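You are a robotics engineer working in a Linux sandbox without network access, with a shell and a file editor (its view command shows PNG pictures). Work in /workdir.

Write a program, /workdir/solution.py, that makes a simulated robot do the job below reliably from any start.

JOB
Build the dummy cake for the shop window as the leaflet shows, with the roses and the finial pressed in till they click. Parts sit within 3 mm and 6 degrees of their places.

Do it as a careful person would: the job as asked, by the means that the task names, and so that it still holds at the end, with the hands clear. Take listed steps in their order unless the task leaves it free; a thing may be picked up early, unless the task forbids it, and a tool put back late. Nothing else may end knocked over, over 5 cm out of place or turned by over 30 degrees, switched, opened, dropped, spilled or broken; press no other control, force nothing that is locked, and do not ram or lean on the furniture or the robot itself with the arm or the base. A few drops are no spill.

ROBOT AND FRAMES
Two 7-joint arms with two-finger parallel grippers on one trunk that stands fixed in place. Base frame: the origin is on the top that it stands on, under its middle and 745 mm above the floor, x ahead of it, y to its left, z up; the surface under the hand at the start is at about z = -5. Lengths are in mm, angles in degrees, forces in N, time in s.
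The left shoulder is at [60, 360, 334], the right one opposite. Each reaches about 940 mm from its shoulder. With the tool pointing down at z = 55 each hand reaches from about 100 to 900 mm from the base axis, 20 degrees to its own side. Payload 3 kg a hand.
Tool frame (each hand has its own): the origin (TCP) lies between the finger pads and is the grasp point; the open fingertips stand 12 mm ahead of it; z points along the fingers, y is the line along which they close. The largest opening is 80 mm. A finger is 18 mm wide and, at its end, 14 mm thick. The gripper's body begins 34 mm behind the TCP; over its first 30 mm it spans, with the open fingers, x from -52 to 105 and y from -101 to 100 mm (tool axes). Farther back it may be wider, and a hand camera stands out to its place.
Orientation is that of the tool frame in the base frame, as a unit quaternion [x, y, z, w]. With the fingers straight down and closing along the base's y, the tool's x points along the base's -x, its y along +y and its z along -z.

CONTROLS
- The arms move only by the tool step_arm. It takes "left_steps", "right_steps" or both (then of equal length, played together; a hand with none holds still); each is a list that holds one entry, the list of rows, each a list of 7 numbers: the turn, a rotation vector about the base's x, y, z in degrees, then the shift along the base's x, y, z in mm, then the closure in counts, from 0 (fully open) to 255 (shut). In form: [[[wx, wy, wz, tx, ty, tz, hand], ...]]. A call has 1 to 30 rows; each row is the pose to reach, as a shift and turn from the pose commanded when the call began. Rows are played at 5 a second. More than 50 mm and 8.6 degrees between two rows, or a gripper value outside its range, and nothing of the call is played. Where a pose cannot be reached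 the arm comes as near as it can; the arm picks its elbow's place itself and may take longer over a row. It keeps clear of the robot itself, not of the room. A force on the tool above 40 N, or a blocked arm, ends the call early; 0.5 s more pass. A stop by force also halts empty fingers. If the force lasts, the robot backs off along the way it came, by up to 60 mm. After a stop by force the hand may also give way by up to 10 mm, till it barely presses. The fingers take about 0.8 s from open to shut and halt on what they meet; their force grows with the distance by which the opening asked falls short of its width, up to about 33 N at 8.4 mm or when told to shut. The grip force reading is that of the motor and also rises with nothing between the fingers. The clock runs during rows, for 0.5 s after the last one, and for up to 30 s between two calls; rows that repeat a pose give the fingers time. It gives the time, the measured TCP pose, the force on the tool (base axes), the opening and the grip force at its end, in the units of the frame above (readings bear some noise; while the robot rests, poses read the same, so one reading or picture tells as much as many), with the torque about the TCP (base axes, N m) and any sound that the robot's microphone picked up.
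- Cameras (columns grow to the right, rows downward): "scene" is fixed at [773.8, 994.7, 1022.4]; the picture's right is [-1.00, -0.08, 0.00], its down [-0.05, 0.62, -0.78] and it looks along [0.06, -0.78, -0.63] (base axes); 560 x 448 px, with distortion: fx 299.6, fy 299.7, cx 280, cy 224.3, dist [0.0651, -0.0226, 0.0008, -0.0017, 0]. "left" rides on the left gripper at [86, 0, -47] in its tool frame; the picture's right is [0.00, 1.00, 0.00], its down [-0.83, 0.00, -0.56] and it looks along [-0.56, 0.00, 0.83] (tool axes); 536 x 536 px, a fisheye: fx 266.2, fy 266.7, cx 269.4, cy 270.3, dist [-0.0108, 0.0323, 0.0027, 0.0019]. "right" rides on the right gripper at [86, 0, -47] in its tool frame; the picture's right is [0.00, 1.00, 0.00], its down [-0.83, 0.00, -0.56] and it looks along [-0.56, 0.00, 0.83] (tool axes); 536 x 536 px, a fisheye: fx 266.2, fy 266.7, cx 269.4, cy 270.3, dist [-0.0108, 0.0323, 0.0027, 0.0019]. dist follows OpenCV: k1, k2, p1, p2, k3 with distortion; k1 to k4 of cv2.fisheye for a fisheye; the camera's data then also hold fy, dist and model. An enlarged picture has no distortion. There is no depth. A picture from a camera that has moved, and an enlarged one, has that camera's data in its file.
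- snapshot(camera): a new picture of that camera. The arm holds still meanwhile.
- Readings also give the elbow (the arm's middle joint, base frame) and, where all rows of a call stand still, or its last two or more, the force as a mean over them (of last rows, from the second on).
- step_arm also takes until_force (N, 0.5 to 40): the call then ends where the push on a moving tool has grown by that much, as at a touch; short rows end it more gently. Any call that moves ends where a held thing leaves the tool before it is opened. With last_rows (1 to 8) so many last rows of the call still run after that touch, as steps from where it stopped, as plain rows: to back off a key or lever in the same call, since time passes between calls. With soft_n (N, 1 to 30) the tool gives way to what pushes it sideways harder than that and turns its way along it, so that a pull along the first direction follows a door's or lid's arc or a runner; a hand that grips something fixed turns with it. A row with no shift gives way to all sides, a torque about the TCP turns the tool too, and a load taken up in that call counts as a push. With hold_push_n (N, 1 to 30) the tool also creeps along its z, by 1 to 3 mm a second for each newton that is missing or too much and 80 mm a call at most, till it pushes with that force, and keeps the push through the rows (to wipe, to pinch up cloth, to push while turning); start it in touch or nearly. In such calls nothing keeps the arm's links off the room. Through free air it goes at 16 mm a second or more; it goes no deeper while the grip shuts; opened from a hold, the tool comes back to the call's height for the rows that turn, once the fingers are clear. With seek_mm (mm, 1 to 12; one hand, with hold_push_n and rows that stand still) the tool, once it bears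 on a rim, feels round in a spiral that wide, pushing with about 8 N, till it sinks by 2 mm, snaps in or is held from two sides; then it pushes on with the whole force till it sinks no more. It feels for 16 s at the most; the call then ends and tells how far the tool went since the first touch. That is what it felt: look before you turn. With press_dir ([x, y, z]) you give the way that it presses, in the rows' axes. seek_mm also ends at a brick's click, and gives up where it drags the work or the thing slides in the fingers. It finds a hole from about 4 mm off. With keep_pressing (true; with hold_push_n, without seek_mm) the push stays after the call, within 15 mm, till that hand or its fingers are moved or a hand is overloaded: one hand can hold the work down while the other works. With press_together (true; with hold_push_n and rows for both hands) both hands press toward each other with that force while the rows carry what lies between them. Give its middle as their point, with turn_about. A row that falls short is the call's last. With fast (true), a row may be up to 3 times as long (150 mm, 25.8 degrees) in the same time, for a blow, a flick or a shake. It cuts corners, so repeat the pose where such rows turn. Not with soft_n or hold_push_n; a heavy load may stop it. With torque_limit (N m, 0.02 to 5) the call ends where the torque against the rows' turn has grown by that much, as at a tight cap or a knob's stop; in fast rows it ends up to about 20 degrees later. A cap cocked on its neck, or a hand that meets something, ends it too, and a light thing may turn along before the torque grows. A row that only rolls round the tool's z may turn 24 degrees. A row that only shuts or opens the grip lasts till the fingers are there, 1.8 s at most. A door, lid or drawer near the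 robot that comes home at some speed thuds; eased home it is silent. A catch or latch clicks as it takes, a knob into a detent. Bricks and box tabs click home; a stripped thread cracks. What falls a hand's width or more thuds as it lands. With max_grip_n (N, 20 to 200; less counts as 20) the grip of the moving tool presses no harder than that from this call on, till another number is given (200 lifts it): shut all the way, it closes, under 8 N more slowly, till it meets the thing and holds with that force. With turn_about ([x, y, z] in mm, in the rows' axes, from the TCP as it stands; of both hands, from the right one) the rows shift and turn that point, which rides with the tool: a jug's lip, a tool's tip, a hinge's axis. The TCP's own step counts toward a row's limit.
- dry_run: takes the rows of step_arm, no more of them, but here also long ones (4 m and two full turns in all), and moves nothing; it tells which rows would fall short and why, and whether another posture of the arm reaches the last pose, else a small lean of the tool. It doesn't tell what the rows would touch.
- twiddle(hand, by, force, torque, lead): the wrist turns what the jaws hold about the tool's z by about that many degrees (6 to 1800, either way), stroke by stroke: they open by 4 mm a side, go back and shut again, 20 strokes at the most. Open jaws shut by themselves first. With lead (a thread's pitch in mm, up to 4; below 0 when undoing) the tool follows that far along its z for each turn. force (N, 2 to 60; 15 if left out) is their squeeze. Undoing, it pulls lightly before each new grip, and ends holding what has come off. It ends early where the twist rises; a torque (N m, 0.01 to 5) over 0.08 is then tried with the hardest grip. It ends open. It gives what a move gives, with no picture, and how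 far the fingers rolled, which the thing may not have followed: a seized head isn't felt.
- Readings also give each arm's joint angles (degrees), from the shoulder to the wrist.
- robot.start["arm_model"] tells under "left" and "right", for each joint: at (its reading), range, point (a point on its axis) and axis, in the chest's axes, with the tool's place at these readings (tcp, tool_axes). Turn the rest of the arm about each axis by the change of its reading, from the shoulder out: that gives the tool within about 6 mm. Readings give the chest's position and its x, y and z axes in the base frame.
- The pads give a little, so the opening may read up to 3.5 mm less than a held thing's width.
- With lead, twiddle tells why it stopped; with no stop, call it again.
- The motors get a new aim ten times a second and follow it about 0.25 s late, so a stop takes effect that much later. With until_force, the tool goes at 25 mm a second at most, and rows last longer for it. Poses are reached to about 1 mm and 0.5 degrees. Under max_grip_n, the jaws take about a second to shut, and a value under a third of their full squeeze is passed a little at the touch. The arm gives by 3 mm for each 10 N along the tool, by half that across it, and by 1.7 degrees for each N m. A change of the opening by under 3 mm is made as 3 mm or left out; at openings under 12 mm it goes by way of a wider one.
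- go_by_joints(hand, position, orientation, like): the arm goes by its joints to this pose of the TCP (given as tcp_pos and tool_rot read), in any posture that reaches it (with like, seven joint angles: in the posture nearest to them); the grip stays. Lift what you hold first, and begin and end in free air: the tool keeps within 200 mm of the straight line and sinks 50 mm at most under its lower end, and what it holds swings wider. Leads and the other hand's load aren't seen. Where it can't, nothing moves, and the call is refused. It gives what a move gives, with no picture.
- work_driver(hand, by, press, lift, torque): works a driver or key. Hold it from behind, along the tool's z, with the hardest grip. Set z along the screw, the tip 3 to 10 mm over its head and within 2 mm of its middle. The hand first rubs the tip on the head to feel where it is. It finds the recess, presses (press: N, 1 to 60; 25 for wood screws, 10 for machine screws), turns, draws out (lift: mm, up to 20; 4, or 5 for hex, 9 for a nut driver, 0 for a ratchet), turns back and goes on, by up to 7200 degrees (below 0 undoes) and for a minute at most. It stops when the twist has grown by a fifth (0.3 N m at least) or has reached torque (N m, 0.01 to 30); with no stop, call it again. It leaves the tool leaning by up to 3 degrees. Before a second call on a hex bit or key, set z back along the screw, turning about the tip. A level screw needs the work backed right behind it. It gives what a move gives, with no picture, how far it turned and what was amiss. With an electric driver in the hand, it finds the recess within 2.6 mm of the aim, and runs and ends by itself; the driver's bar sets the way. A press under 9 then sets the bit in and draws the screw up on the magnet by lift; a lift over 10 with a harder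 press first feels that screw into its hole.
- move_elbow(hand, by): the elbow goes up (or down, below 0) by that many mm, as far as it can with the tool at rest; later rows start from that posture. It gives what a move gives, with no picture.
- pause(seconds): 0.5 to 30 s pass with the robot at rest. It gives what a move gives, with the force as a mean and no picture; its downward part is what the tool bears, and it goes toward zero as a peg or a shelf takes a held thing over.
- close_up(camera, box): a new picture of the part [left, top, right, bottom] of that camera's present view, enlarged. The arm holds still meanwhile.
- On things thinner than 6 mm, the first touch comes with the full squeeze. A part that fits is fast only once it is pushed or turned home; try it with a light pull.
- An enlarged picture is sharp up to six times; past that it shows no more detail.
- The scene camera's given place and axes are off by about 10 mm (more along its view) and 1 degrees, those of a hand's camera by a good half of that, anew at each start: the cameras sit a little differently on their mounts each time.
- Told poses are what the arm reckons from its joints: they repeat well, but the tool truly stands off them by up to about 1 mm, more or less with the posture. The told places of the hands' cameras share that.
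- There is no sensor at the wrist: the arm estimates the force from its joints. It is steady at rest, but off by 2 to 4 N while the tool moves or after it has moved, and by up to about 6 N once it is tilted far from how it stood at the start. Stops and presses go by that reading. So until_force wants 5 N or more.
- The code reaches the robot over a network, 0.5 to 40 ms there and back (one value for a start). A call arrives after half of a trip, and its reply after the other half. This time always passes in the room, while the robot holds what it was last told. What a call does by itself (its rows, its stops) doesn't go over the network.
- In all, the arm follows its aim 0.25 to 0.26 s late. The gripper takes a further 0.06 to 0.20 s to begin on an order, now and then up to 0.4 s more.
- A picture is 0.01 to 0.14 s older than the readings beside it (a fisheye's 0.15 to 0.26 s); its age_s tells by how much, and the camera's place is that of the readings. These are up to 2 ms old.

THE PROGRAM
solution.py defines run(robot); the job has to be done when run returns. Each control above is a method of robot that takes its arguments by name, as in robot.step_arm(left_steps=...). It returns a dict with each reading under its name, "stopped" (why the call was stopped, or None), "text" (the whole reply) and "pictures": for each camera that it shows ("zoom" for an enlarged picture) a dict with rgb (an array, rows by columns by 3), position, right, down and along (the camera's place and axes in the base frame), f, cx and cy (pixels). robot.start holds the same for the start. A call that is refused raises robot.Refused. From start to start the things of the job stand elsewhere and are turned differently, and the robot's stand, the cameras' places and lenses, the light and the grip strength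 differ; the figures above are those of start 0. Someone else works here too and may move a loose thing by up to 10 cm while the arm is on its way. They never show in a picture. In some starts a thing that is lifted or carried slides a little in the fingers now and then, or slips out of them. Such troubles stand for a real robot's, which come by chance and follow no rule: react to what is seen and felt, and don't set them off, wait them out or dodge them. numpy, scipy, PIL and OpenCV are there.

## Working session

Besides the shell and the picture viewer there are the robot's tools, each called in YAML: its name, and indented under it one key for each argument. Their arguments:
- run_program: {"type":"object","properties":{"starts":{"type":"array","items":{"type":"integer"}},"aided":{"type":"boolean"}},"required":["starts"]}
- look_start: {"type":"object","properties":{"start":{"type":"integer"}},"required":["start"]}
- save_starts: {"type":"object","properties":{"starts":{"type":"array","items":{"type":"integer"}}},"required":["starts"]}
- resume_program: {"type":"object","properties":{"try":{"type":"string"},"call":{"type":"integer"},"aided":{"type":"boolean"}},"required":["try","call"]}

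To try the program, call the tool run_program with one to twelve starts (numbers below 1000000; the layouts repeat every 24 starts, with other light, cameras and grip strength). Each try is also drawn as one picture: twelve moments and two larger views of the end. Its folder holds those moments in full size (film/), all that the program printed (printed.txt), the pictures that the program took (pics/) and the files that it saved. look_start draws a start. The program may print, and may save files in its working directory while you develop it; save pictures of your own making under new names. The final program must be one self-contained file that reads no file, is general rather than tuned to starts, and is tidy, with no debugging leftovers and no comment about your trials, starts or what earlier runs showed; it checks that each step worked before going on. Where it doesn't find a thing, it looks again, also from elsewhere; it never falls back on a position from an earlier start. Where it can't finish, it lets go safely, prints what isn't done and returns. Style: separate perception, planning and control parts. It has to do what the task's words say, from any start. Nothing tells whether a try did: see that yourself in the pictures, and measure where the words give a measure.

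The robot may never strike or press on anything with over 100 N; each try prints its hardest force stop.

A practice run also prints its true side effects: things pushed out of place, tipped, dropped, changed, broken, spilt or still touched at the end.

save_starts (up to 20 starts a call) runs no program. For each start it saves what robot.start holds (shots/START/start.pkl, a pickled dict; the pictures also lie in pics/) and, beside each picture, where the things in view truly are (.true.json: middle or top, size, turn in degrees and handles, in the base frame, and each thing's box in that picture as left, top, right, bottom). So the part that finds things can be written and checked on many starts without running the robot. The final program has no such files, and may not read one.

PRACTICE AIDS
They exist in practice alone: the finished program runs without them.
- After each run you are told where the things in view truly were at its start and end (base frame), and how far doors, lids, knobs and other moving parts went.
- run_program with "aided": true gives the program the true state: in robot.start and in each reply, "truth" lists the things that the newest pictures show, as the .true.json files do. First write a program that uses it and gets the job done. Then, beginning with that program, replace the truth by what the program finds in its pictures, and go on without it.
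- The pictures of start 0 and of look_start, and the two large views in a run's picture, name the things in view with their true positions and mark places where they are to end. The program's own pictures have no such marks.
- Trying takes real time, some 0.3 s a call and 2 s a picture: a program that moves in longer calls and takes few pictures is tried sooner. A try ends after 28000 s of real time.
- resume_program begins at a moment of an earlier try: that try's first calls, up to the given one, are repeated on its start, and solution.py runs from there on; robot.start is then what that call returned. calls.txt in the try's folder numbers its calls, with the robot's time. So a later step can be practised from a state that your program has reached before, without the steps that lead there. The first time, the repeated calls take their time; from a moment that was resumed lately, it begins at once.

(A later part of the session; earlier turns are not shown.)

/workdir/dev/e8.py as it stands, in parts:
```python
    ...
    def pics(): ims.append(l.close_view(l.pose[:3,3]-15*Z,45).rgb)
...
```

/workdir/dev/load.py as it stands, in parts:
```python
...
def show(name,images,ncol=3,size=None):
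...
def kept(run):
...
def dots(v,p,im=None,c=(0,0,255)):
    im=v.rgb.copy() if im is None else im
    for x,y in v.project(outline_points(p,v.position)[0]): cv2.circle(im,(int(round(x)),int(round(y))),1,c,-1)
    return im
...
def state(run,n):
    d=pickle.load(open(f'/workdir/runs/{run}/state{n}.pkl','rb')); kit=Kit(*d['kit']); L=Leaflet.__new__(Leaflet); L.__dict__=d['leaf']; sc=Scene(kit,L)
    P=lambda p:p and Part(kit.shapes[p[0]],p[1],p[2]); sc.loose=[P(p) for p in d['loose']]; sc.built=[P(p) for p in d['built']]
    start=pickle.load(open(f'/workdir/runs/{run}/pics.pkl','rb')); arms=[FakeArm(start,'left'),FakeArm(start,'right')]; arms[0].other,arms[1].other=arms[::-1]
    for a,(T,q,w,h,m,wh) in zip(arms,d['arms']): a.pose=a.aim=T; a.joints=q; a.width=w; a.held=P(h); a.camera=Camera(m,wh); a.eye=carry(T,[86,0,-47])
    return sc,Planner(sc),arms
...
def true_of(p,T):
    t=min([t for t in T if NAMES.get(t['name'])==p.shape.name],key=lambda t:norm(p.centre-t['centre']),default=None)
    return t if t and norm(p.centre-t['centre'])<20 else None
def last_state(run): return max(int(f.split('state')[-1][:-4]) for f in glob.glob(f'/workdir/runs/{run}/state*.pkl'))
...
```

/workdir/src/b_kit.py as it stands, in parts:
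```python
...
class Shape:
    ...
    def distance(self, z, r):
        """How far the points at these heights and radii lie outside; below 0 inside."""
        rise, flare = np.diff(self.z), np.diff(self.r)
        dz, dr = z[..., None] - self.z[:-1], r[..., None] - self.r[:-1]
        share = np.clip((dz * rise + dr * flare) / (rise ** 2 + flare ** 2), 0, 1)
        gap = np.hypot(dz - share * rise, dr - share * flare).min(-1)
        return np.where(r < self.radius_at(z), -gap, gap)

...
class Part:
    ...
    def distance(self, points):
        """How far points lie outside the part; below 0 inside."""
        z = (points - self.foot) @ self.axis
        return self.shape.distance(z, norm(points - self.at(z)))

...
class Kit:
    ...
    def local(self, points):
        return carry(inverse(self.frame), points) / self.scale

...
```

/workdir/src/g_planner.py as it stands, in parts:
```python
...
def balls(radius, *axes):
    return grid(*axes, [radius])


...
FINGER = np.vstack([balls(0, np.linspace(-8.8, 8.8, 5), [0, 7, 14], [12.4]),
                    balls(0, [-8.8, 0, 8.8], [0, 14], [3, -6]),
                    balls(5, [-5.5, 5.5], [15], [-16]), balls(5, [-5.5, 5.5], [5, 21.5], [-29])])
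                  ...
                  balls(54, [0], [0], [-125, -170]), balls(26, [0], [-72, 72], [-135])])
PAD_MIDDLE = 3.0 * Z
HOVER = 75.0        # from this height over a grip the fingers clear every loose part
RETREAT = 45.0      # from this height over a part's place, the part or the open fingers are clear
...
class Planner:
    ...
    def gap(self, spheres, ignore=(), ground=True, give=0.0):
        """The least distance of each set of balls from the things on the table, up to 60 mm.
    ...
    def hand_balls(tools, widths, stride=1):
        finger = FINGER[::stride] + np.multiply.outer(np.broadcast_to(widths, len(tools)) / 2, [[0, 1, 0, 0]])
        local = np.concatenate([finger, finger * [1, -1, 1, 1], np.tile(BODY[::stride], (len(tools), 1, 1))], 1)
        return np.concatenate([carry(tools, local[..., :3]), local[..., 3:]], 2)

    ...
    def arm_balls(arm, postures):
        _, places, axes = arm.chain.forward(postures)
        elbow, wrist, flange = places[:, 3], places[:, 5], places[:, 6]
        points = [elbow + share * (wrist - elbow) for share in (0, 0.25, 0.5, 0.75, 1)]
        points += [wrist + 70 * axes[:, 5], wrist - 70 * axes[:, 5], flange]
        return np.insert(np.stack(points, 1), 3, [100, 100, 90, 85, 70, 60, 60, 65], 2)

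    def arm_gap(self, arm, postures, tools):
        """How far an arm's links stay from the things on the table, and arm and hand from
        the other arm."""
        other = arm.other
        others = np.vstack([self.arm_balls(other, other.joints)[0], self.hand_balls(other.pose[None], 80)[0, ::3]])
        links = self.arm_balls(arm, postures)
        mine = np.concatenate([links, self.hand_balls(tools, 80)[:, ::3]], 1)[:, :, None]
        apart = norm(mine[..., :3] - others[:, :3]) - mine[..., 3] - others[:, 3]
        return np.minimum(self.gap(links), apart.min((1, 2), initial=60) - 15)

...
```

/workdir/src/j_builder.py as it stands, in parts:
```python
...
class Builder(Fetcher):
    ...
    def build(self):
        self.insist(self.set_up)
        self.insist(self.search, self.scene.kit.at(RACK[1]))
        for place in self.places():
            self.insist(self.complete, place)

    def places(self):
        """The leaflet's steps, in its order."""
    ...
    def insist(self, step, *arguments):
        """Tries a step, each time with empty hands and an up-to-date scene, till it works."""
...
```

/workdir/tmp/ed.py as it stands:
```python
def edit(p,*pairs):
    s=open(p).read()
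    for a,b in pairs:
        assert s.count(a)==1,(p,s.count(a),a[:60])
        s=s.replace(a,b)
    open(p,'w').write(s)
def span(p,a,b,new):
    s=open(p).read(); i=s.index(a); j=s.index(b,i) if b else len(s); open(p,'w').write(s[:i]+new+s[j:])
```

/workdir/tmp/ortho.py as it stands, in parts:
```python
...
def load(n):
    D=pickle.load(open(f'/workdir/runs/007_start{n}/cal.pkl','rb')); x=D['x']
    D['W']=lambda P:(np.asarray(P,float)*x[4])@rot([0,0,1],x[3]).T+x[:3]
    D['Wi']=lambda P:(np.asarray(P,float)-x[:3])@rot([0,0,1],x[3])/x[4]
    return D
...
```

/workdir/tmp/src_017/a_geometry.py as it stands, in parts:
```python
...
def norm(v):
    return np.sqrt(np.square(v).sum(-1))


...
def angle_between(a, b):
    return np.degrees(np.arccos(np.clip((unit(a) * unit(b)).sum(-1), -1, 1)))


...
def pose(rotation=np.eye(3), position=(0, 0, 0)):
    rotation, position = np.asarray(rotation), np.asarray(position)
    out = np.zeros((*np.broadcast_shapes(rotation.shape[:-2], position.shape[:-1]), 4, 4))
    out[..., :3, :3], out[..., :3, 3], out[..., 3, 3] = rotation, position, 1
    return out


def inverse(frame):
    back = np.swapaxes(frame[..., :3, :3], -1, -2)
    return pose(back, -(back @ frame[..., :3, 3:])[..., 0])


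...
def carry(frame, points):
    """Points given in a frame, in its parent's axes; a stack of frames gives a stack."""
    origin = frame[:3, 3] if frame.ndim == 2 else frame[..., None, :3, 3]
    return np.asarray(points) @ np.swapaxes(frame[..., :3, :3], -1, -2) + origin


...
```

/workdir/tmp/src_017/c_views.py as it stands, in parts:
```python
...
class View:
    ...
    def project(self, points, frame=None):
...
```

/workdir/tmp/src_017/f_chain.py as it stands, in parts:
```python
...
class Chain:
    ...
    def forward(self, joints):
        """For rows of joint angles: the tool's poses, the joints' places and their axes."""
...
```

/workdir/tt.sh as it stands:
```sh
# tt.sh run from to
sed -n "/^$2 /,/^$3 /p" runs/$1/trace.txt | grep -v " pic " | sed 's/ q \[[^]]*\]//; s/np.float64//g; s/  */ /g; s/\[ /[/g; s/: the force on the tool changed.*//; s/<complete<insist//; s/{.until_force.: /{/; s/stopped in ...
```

View /workdir/runs/017_start19/film.png

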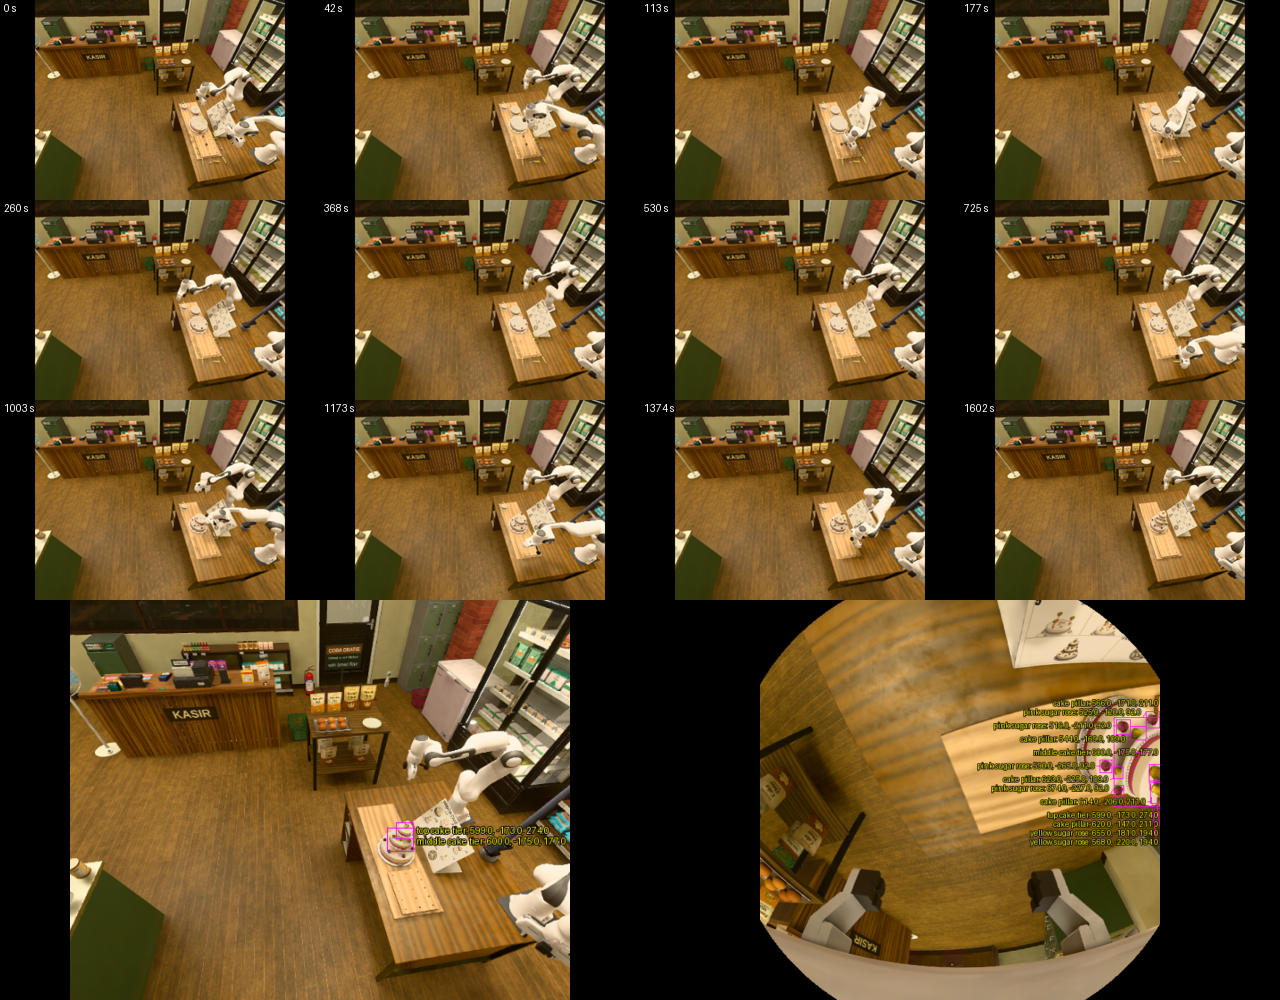

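```bash
cd /workdir && grep -h -B2 -A1 "leant" runs/017_*/trace.txt | sed 's/np.float64//g; s/  */ /g' | cut -c1-330; python3 - <<'E'
import pickle
s=pickle.load(open('/workdir/runs/017_start19/pics.pkl','rb')); print(s['arm_model']['right'])
E
```

```text
361 667.3 r line<take<fetch<complete<insist [506.8, 123.2, 116.9] F [0.2, -1.1, -1.4] w 25.1 q [49, 32, 5, 113, -100, 43, -43] 
362 668.7 r line<dive<take<fetch<complete<insist [507.3, 123.4, 76.7] F [0.3, 0.4, 1.0] w 25.1 q [50, 38, 4, 111, -103, 44, -39] 
363 672.0 r feel<take<fetch<complete<insist {'until_force': 8} [507.0, 124.0, 41.8] F [0.8, 0.5, 1.1] w 25.1 q [50, 42, 4, 108, -105, 44, -36] ['the right wrist leant on something, up to 12 N']
364 673.3 r fingers<take<fetch<complete<insist [507.0, 124.0, 41.8] F [1.1, 0.7, 1.5] w 15.1 q [50, 42, 4, 108, -105, 44, -36] 
--
 # take pink rose [-64. 324. -49.] cost 3.1 (60, 0) [-0.62 -0.41 -0.28] 1.0 1.33 1.0
244 489.0 r line<take<fetch<complete<insist [553.4, 154.5, 117.7] F [1.1, 1.9, 0.8] w 31.5 q [45, 38, 2, 104, -134, 28, -32] 
245 490.0 r line<dive<take<fetch<complete<insist [553.5, 154.5, 112.2] F [0.7, 1.5, 0.4] w 31.5 q [45, 38, 2, 104, -135, 28, -32] ['the right wrist leant on something, up to 13 N', 'stopped in row 2 (right hand): the arm was blocked; the commanded pose is now the measured one']
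 # SETBACK stopped in row 2 (right hand): the arm was blocked; the commanded pose is now the measured one
--
259 540.6 r line<take<fetch<complete<insist [554.6, 155.0, 118.2] F [1.1, 1.3, 0.4] w 31.3 q [44, 38, 2, 102, -126, 22, -41] 
260 541.9 r line<dive<take<fetch<complete<insist [554.2, 154.7, 78.0] F [-0.1, 1.4, 0.5] w 31.3 q [44, 43, 3, 100, -130, 24, -37] 
261 545.2 r feel<take<fetch<complete<insist {'until_force': 8} [554.4, 155.0, 43.4] F [-0.1, 2.0, 2.2] w 31.3 q [43, 47, 4, 97, -133, 26, -34] ['the right wrist leant on something, up to 16 N']
262 546.5 r fingers<take<fetch<complete<insist [554.4, 155.0, 43.4] F [-0.1, 2.0, 2.2] w 21.4 q [43, 47, 4, 97, -133, 26, -34] 
--
189 330.6 l line<take<fetch<complete<insist [439.8, 173.1, 117.3] F [0.9, 0.2, 0.3] w 30.8 q [38, 9, 4, 151, -94, 54, -23] 
190 331.9 l line<dive<take<fetch<complete<insist [439.6, 173.5, 77.4] F [0.4, 1.1, 0.7] w 30.8 q [38, 17, 4, 149, -97, 55, -17] 
191 335.3 l feel<take<fetch<complete<insist {'until_force': 8} [439.5, 172.9, 44.7] F [1.3, 0.3, 1.0] w 30.8 q [40, 23, 2, 146, -100, 55, -12] ['the left wrist leant on something, up to 26 N', 'stopped in row 14 (left hand): the arm was blocked; the commanded pose is now the measured one']
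192 336.4 l fingers<take<fetch<complete<insist [439.5, 172.9, 44.6] F [1.5, 0.7, 1.1] w 20.0 q [40, 23, 2, 146, -100, 55, -12] 
{'at': [4.18, -2.31, 0.72, 116.48, 0.02, 65.85, 4.87], 'range': [[-164.0, 164.0], [-99.0, 99.0], [-164.0, 164.0], [6.0, 174.0], [-164.0, 164.0], [-33.0, 179.0], [-209.0, 119.0]], 'point': [[60.0, -360.0, 0.0], [60.0, -360.0, 0.0], [47.3, -360.9, 315.8], [129.4, -353.9, 319.1], [512.1, -321.1, 237.2], [512.1, -321.1, 237.2], [599.8, -313.6, 130.2]], 'axis': [[0.0, 0.0, 1.0], [-0.0729, 0.9973, 0.0], [-0.0403, -0.0029, 0.9992], [-0.0854, 0.9963, -0.0005], [0.9091, 0.0777, -0.4093], [-0.0853, 0.9964, -0.0002], [-0.0001, -0.0003, -1.0]], 'slides': [False, False, False, False, False, False, False], 'tcp': [599.8, -313.7, 30.2], 'tool_axes': [[-1.0, -0.0004, 0.0001], [-0.0004, 1.0, -0.0003], [-0.0001, -0.0003, -1.0]]}
```

```bash
cd /workdir && cat > tmp/lean.py <<'E'
exec(open('/workdir/dev/load.py').read())
import re
for run in sorted(glob.glob(f'/workdir/runs/{sys.argv[1]}*')):
    run=os.path.basename(run); sc,pl,arms=state(run,last_state(run)); sc.loose=[]; sc.built=[]; rows=[]
    for line in open(f'/workdir/runs/{run}/trace.txt'):
        m=re.match(r'(\d+) \S+ ([lr]) .* q \[([^]]*)\]',line)
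        if not m: continue
        a=arms[m[2]=='r']; q=np.array(eval(m[3]),float); T,P,A=a.chain.forward(q)
        back=[pl.gap(np.r_[carry(T[0],-d*Z),50][None,None])[0] for d in (215,250)]
        side=pl.gap(np.r_[P[0,3]+.8*(P[0,5]-P[0,3])+65*A[0,5],55][None,None])[0]
        rows.append((round(min(back)),int(m[1]),round(side),'LEANT'*('leant' in line)))
    print(run,*[f'{r[0]}@{r[1]}{r[3]}' for r in sorted(rows)[:7]],'| side',min(r[2] for r in rows))
E
python3 tmp/lean.py 017
```

```text
017_start14 60@3 60@4 60@5 60@6 60@7 60@9 60@10 | side 60
017_start15 -13@363LEANT -13@364 -4@362 17@358 17@365 21@544 21@545 | side 28
017_start16 12@592 12@593 24@591 44@587 49@588 49@590 49@594 | side 60
017_start17 44@603 44@604 52@672 52@673 60@3 60@4 60@5 | side 30
017_start18 60@3 60@4 60@5 60@6 60@7 60@9 60@16 | side -7
017_start19 -18@261LEANT -18@262 -13@260 -11@242 -11@244 -11@245LEANT -11@246 | side -7
017_start20 42@837 42@838 60@3 60@4 60@5 60@6 60@7 | side 47
017_start21 -12@191LEANT -12@192 1@190 25@189 26@193 30@185 30@187 | side 1
017_start22 25@434 25@435 33@433 43@432 49@429 49@436 50@430 | side 29
017_start23 19@1045 19@1046 30@1021 34@1044 35@1022 40@1041 41@1040 | side 24
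```

```bash
cd /workdir && python3 - <<'E'
exec(open('tmp/ed.py').read())
span('src/g_planner.py','        _, places, axes = arm.chain.forward(postures)','    def arm_gap','''        tools, places, axes = arm.chain.forward(postures)
        elbow, wrist, across = places[:, 3], places[:, 5], axes[:, 5]
        points = [elbow + share * (wrist - elbow) + aside * across for share, aside, _ in FOREARM]
        points += [carry(tools, [[0, 0, z]])[:, 0] for z, _ in WRIST]
        return np.insert(np.stack(points, 1), 3, [ball[-1] for ball in FOREARM + WRIST], 2)

''')
edit('src/g_planner.py',('''PAD_MIDDLE = 3.0 * Z
''','''WRIST = [(-100, 65), (-215, 50), (-250, 50)]        # balls on the tool's z: where, and the radius
# The forearm's balls: the share of the way to the wrist, the offset to the side, the radius.
FOREARM = [(0, 0, 100), (0.25, 0, 100), (0.5, 0, 90), (0.75, 0, 85), (0.8, 65, 50),
           (1, 0, 70), (1, 70, 60), (1, -70, 60)]
PAD_MIDDLE = 3.0 * Z
'''))
E
sed -n '1,/^def climb/p' src/a_geometry.py; cat > tmp/k4.py <<'E'
exec(open('/workdir/dev/load.py').read())
ims=[]
for spec in sys.argv[1:]:
    run,n=spec.split(':'); n=int(n); sc,pl,arms=state(run,n)
    k=[k for k in kept(run) if k['tag']=='hover' and k['n']<n][-1]; v=k['views'][0]; p=k['parts'][1]; a=min(arms,key=lambda a:norm(a.pose[:3,3]-p.centre))
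    H=pl.hand_balls(a.pose[None],a.width)[0]; g=pl.gap(H[:,None]); j=g.argmin(); print(spec,'gap',g[j].round(1),'at',carry(inverse(a.pose),H[j,:3]),'local',sc.kit.local(H[j,:3]),'r',H[j,3],'part',(p.distance(H[:,:3])-H[:,3]).min().round(1),'z',a.pose[:3,2])
    t=true_of(p,v.truth); print(t and (np.array(t['centre'])-p.centre,t['tilt'],angle_between(p.axis,Z)))
    im=dots(v,p)
    for x,y in v.project(H[H[:,3]==0,:3]): cv2.circle(im,(int(x),int(y)),2,(255,0,0),-1)
    ims.append(im)
show('a',ims,3,430)
E
python3 tmp/k4.py 017_start20:448 017_start18:348 017_start23:250
```

```text
"""Builds the three-tier window cake in the order of its leaflet.

Lengths are in mm and angles in degrees. A pose is a 4 x 4 matrix. The sections are:
geometry, the kit's shapes, perception, planning and control.
"""
from contextlib import suppress
from copy import copy
from dataclasses import dataclass, field, replace
from functools import cache
from itertools import product

import cv2
import numpy as np
from scipy.optimize import least_squares
from scipy.spatial.transform import Rotation

# ======================================================================================
# Geometry
# ======================================================================================

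X, Y, Z = np.eye(3)


def norm(v):
    return np.sqrt(np.square(v).sum(-1))


def unit(v):
    v = np.asarray(v, float)
    return v / np.maximum(norm(v), 1e-9)[..., None]


def turn(axis, degrees):
    """Rotation matrix about an axis; a stack of them for an array of angles."""
    vectors = np.radians(np.asarray(degrees, float))[..., None] * unit(axis)
    return Rotation.from_rotvec(vectors.reshape(-1, 3)).as_matrix().reshape(*vectors.shape, 3)


def turn_vector(matrix):
    return Rotation.from_matrix(matrix).as_rotvec(degrees=True)


def turn_matrix(vector):
    return Rotation.from_rotvec(vector, degrees=True).as_matrix()


def angle_between(a, b):
    return np.degrees(np.arccos(np.clip((unit(a) * unit(b)).sum(-1), -1, 1)))


def swing(a, b):
    """The smallest rotation that takes direction a to direction b."""
    axis = np.cross(a, b)
    return turn(axis if norm(axis) > 1e-6 else frame_along(a)[:, 0], angle_between(a, b))


def frame_along(z, x=(0.8, 0.53, 0.28)):
    """Axes (as columns) with the given z, and x as near to the given one as can be."""
    z = unit(z)
    y = unit(np.cross(z, x))
    return np.stack([np.cross(y, z), y, np.broadcast_to(z, y.shape)], -1)


def pose(rotation=np.eye(3), position=(0, 0, 0)):
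    rotation, position = np.asarray(rotation), np.asarray(position)
    out = np.zeros((*np.broadcast_shapes(rotation.shape[:-2], position.shape[:-1]), 4, 4))
    out[..., :3, :3], out[..., :3, 3], out[..., 3, 3] = rotation, position, 1
    return out


def inverse(frame):
    back = np.swapaxes(frame[..., :3, :3], -1, -2)
    return pose(back, -(back @ frame[..., :3, 3:])[..., 0])


def shifted(frame, shift):
    return pose(frame[..., :3, :3], frame[..., :3, 3] + shift)


def unlikeness(a, b):
    """How far poses lie apart, counting a degree as a millimetre."""
    return np.hypot(norm(turn_vector(a[..., :3, :3] @ b[:3, :3].T)), norm((a - b)[..., :3, 3]))


def carry(frame, points):
    """Points given in a frame, in its parent's axes; a stack of frames gives a stack."""
    origin = frame[:3, 3] if frame.ndim == 2 else frame[..., None, :3, 3]
    return np.asarray(points) @ np.swapaxes(frame[..., :3, :3], -1, -2) + origin


def ring(radius, degrees, height=0.0):
    a = np.radians(np.asarray(degrees, float))
    return np.stack(np.broadcast_arrays(radius * np.cos(a), radius * np.sin(a), height), -1)


def heading(v):
    return np.degrees(np.arctan2(v[..., 1], v[..., 0]))


def grid(*axes):
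    return np.stack(np.meshgrid(*axes, indexing="ij"), -1).reshape(-1, len(axes)).astype(float)


def climb(score, guesses, spreads, keep=12, brood=20):
017_start20:448 gap 3.7 at [-8.8 29.3  3. ] local [-127.99  413.85  -74.81] r 0.0 part 4.6 z [-0.27  0.41 -0.87]
(array([0.12, 0.04, 0.64]), 90, np.float64(89.51256525388783))
017_start18:348 gap 6.5 at [ 0.   15.25 12.4 ] local [-147.86  136.39  -70.16] r 0.0 part 7.0 z [-0.17  0.01 -0.98]
(array([ 0.58, -1.25,  0.13]), 180, np.float64(177.2280659074861))
017_start23:250 gap -9.1 at [ 0.  -0.  12.4] local [175.07 327.72 -80.23] r 0.0 part -8.6 z [ 0.5   0.03 -0.87]
(array([ 0.22, -1.17,  0.73]), 90, np.float64(89.59210488979316))
```

View /workdir/tmp/a.png

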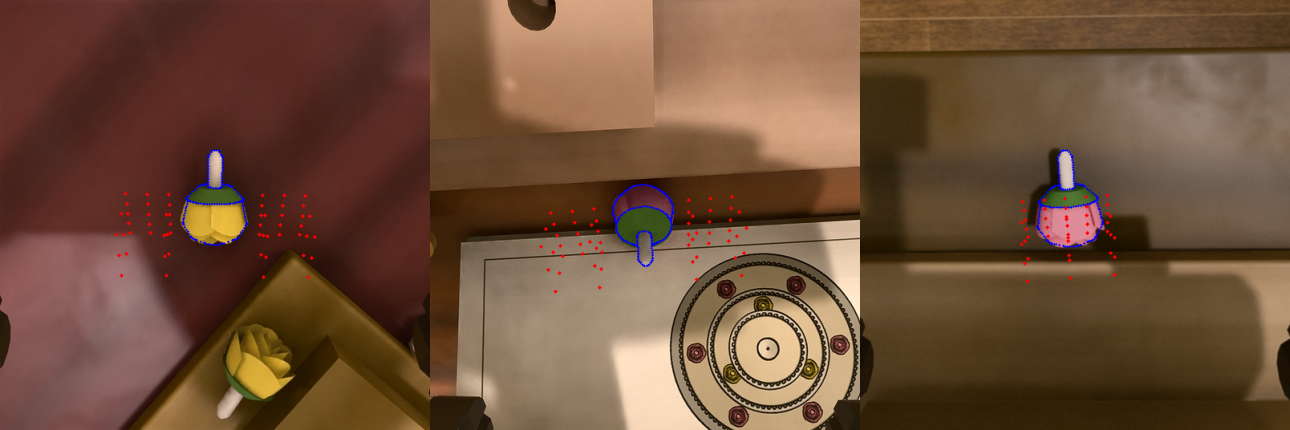

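```bash
cd /workdir && python3 - <<'E'
exec(open('tmp/ed.py').read())
edit('src/g_planner.py',('balls(0, [-8.8, 0, 8.8], [0, 14], [3, -6]),','balls(0, [-8.8, 0, 8.8], [0, 7, 14], [3, -6]),'))
edit('src/j_builder.py',('''        self.insist(self.set_up)
''','''        self.insist(self.set_up)
        self.doubts += [part.centre for part in self.scene.loose if part.merit < 1]
'''))
E
cat tmp/simall.sh; cat tmp/sim.py | head -80; cat mk.sh; cat dev/e7.py; timeout 560 sh tmp/simall.sh 4 5 8 9
```

```text
export OMP_NUM_THREADS=1 OPENBLAS_NUM_THREADS=1; echo ${@:-0 1 2 3 4 5 6 7 8 9 10 11 12 13} | xargs -n1 -P2 sh -c 'timeout 150 python3 tmp/sim.py $0 2>&1 || echo $0 TIMEOUT' | sort -n | cut -c1-300
# offline kinematic test of the builder's logic
exec(open('/workdir/dev/load.py').read())
exec(''.join(open(f).read() for f in sorted(glob.glob('/workdir/src/[h-j]_*.py'))))
OUT=[]
def keep(*a): pass
def dump(b): pass
def note(*a):
    if a[0]=='take': OUT.append(f'{a[1][:3]}{a[5][0]}'+(f's{a[5][1]}' if a[5][1] else '')+f'={a[4]:.0f}') if a[4]>8 else OUT.append('.')
    if a[0]=='SETBACK': OUT.append(f'[{a[1]}]'); b.TRIES=2
class V:
    def __init__(s,a): s.position=a.eye
class Rob:
    Refused=KeyError
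    def step_arm(s,**kw):
        h='left' if 'left_steps' in kw else 'right'; a=s.arms[h]; q=a.joints[None]; rows=np.array(kw[h+'_steps'][0]); s.t+=.5+.2*len(rows)
        for r in rows:
            T=pose(turn_matrix(r[:3])@a.aim[:3,:3],a.aim[:3,3]+r[3:6]); q=a.chain.converge(T[None],q)[0]
        w=80*(1-rows[-1,6]/255); s.set(h,T,q[0],w or 20); return dict(s.start,text='',stopped=None)
    def set(s,h,T,q,w): s.start.update({h+'_tcp_pos':T[:3,3],h+'_tool_rot':Rotation.from_matrix(T[:3,:3]).as_quat(),h+'_joint angles':q,h+'_gripper_width':w})
def wide(a): v=V.__new__(V); v.told=a.pose@pose(np.eye(3),[86,0,-47]); return v
Arm.wide_view=wide; Arm.close_view=lambda a,*x:V(a)
def sweep(a,qs,goal,settle=0): r=a.link.robot; r.t+=1+abs(np.diff([a.joints,*qs],axis=0)).max(1).sum()/30; r.set(a.name,goal,qs[-1],80*(1-a.closure/255) or 20); a.aim=goal; a.link.readings=dict(r.start)
Arm.sweep=sweep
def press(a,f): a.link.clicks+=1
Arm.press=press
Scene.refit=lambda s,p,v:p
def update(s,views):
    for p in s.loose:
        if p not in s.first and not p.shape.is_tier:
            c=p.centre; z=p.axis[2]; z=0 if z>-.5 or not p.shape.is_rose else -.78 if z>-.95 else -.999
            p.axis=unit(p.axis*[1,1,0])*(1-z*z)**.5+z*Z; c[2]-=hover(p.shape,s.ground,np.r_[c,p.axis][None])[0]; p.foot=c-p.axis*p.shape.length/2
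Scene.update=update
fit_held=lambda p,*a:(p,1); fit_placed=fit_held; cross_check=lambda p,*a:p; anchor=lambda *a:0
def top_face(t,v): return pose(turn(Z,b.scene.kit.yaw if t in b.scene.built else 37*i),t.at(t.shape.seat))
underside=top_face
import signal
def _t(*a):
    import traceback; print(i,"TIMEOUT",*OUT,[f.name for f in traceback.extract_stack()][2:9],[(p.shape.name[:3],*b.scene.kit.local(p.centre)[:2].round().tolist()) for p in b.scene.loose],flush=True); os._exit(0)
signal.signal(signal.SIGTERM,_t)
for i in map(int,sys.argv[1:]):
    r=Rob(); r.t=0; r.start=pickle.load(open(f'/workdir/runs/{SURVEYS[i]}/pics.pkl','rb')); b=Builder(r); r.arms={a.name:a for a in b.arms}; OUT.clear(); t0=time.time()
    def su(): b.scene,b.planner,_=planning(i); b.scene.first=list(b.scene.loose)
    b.set_up=su
    try: b.build()
    except Setback as e: OUT.append('FAILED')
    print(i,'cpu%.0f t%.0f'%(time.time()-t0,r.t),' '.join(o for k,o in enumerate(OUT) if o=='.' or o!=OUT[k-1]).replace('. ','.'),flush=True)
cat src/*.py dev/trace.py dev/$1.py > solution.py && python3 -c "import solution"
_run=run; _wd=Builder.withdraw
def _withdraw(b): _wd(b); dump(b)
Builder.withdraw=_withdraw
def run(robot): _run(Trace(robot))
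4 cpu8 t120 [what was taken for a pink rose may be something else] FAILED
5 cpu5 t136 [what was taken for a pink rose may be something else] FAILED
8 cpu5 t100 [what was taken for a pink rose may be something else] FAILED
9 cpu4 t119 [what was taken for a pink rose may be something else] FAILED
```

```bash
cd /workdir && python3 - <<'E'
exec(open('tmp/ed.py').read())
edit('tmp/sim.py',('Scene.refit=lambda s,p,v:p','Scene.refit=lambda s,p,v:setattr(p,"merit",1.3) or p'),('anchor=lambda *a:0','displacement=lambda *a:np.zeros(3)'),('s.position=a.eye','s.position=a.eye; s.told=pose()'),('b.scene.first=list(b.scene.loose)','b.scene.first=list(b.scene.loose); [setattr(p,"merit",1.3) for p in b.scene.loose]'))
E
timeout 570 sh tmp/simall.sh 2 4 5 6 8 9 12; sh mk.sh e7; df -h /workdir | tail -1
```

```text
2 cpu74 t1018 ...pin-165=11 .pin0=13 .pil135=11 pil150=10 .....yel-15=11 .yel-1s31=12 .yel-178s70=14 ...pil-28s90=14 ...
4 cpu62 t1149 .pin165=10 .pin2s35=12 .pin-30=14 .pin-30=14 .pin175s-90=12 .....yel-30=10 .yel2s29=12 .yel-14s38=13 ..pil0=14 .pil2s-90=15 ..fin0=12 .
5 cpu39 t1041 ..pin30=8 pin1s-5=10 .pin-15=11 .pin-30=15 ......yel170s38=13 .yel-45=13 yel-150=11 .pil180=11 .pil0s-90=14 .pil-122s-90=15 ...
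6 cpu41 t1010 ....pin20s-48=14 .pin-30=14 .....yel-19s23=12 .yel179s49=12 .yel159s-90=13 ..pil-165=9 .pil169s-71=19 ..fin-30=9 .
8 cpu50 t1146 ..pin-148s-33=12 .pin-15=14 .pin-30=14 .pil-165=11 pin4s-57=13 ...pil0=10 ....pil0=11 yel180s-48=13 ..pil-27s90=14 .pil-171s-90=15 ..fin180=12 .
9 cpu73 t1123 .pin55=9 pin-1s34=12 .pin-22s59=13 .pin-30=14 .pin9s-63=14 ...pil0=13 ...yel2s-33=11 .yel-30=12 .pil-135=14 .pil7s-90=14 .pil0=15 ..fin0=9 .
12 cpu56 t1103 ..pin0=9 .yel76s90=11 pin178s64=13 .pil150=10 pin-1s34=12 .pil150=10 pin165s67=14 ........pil0=9 ..pil-102s90=16 ..fin-143s-90=14 .
/dev/vda        252G  5.1G   77G   7% /
```

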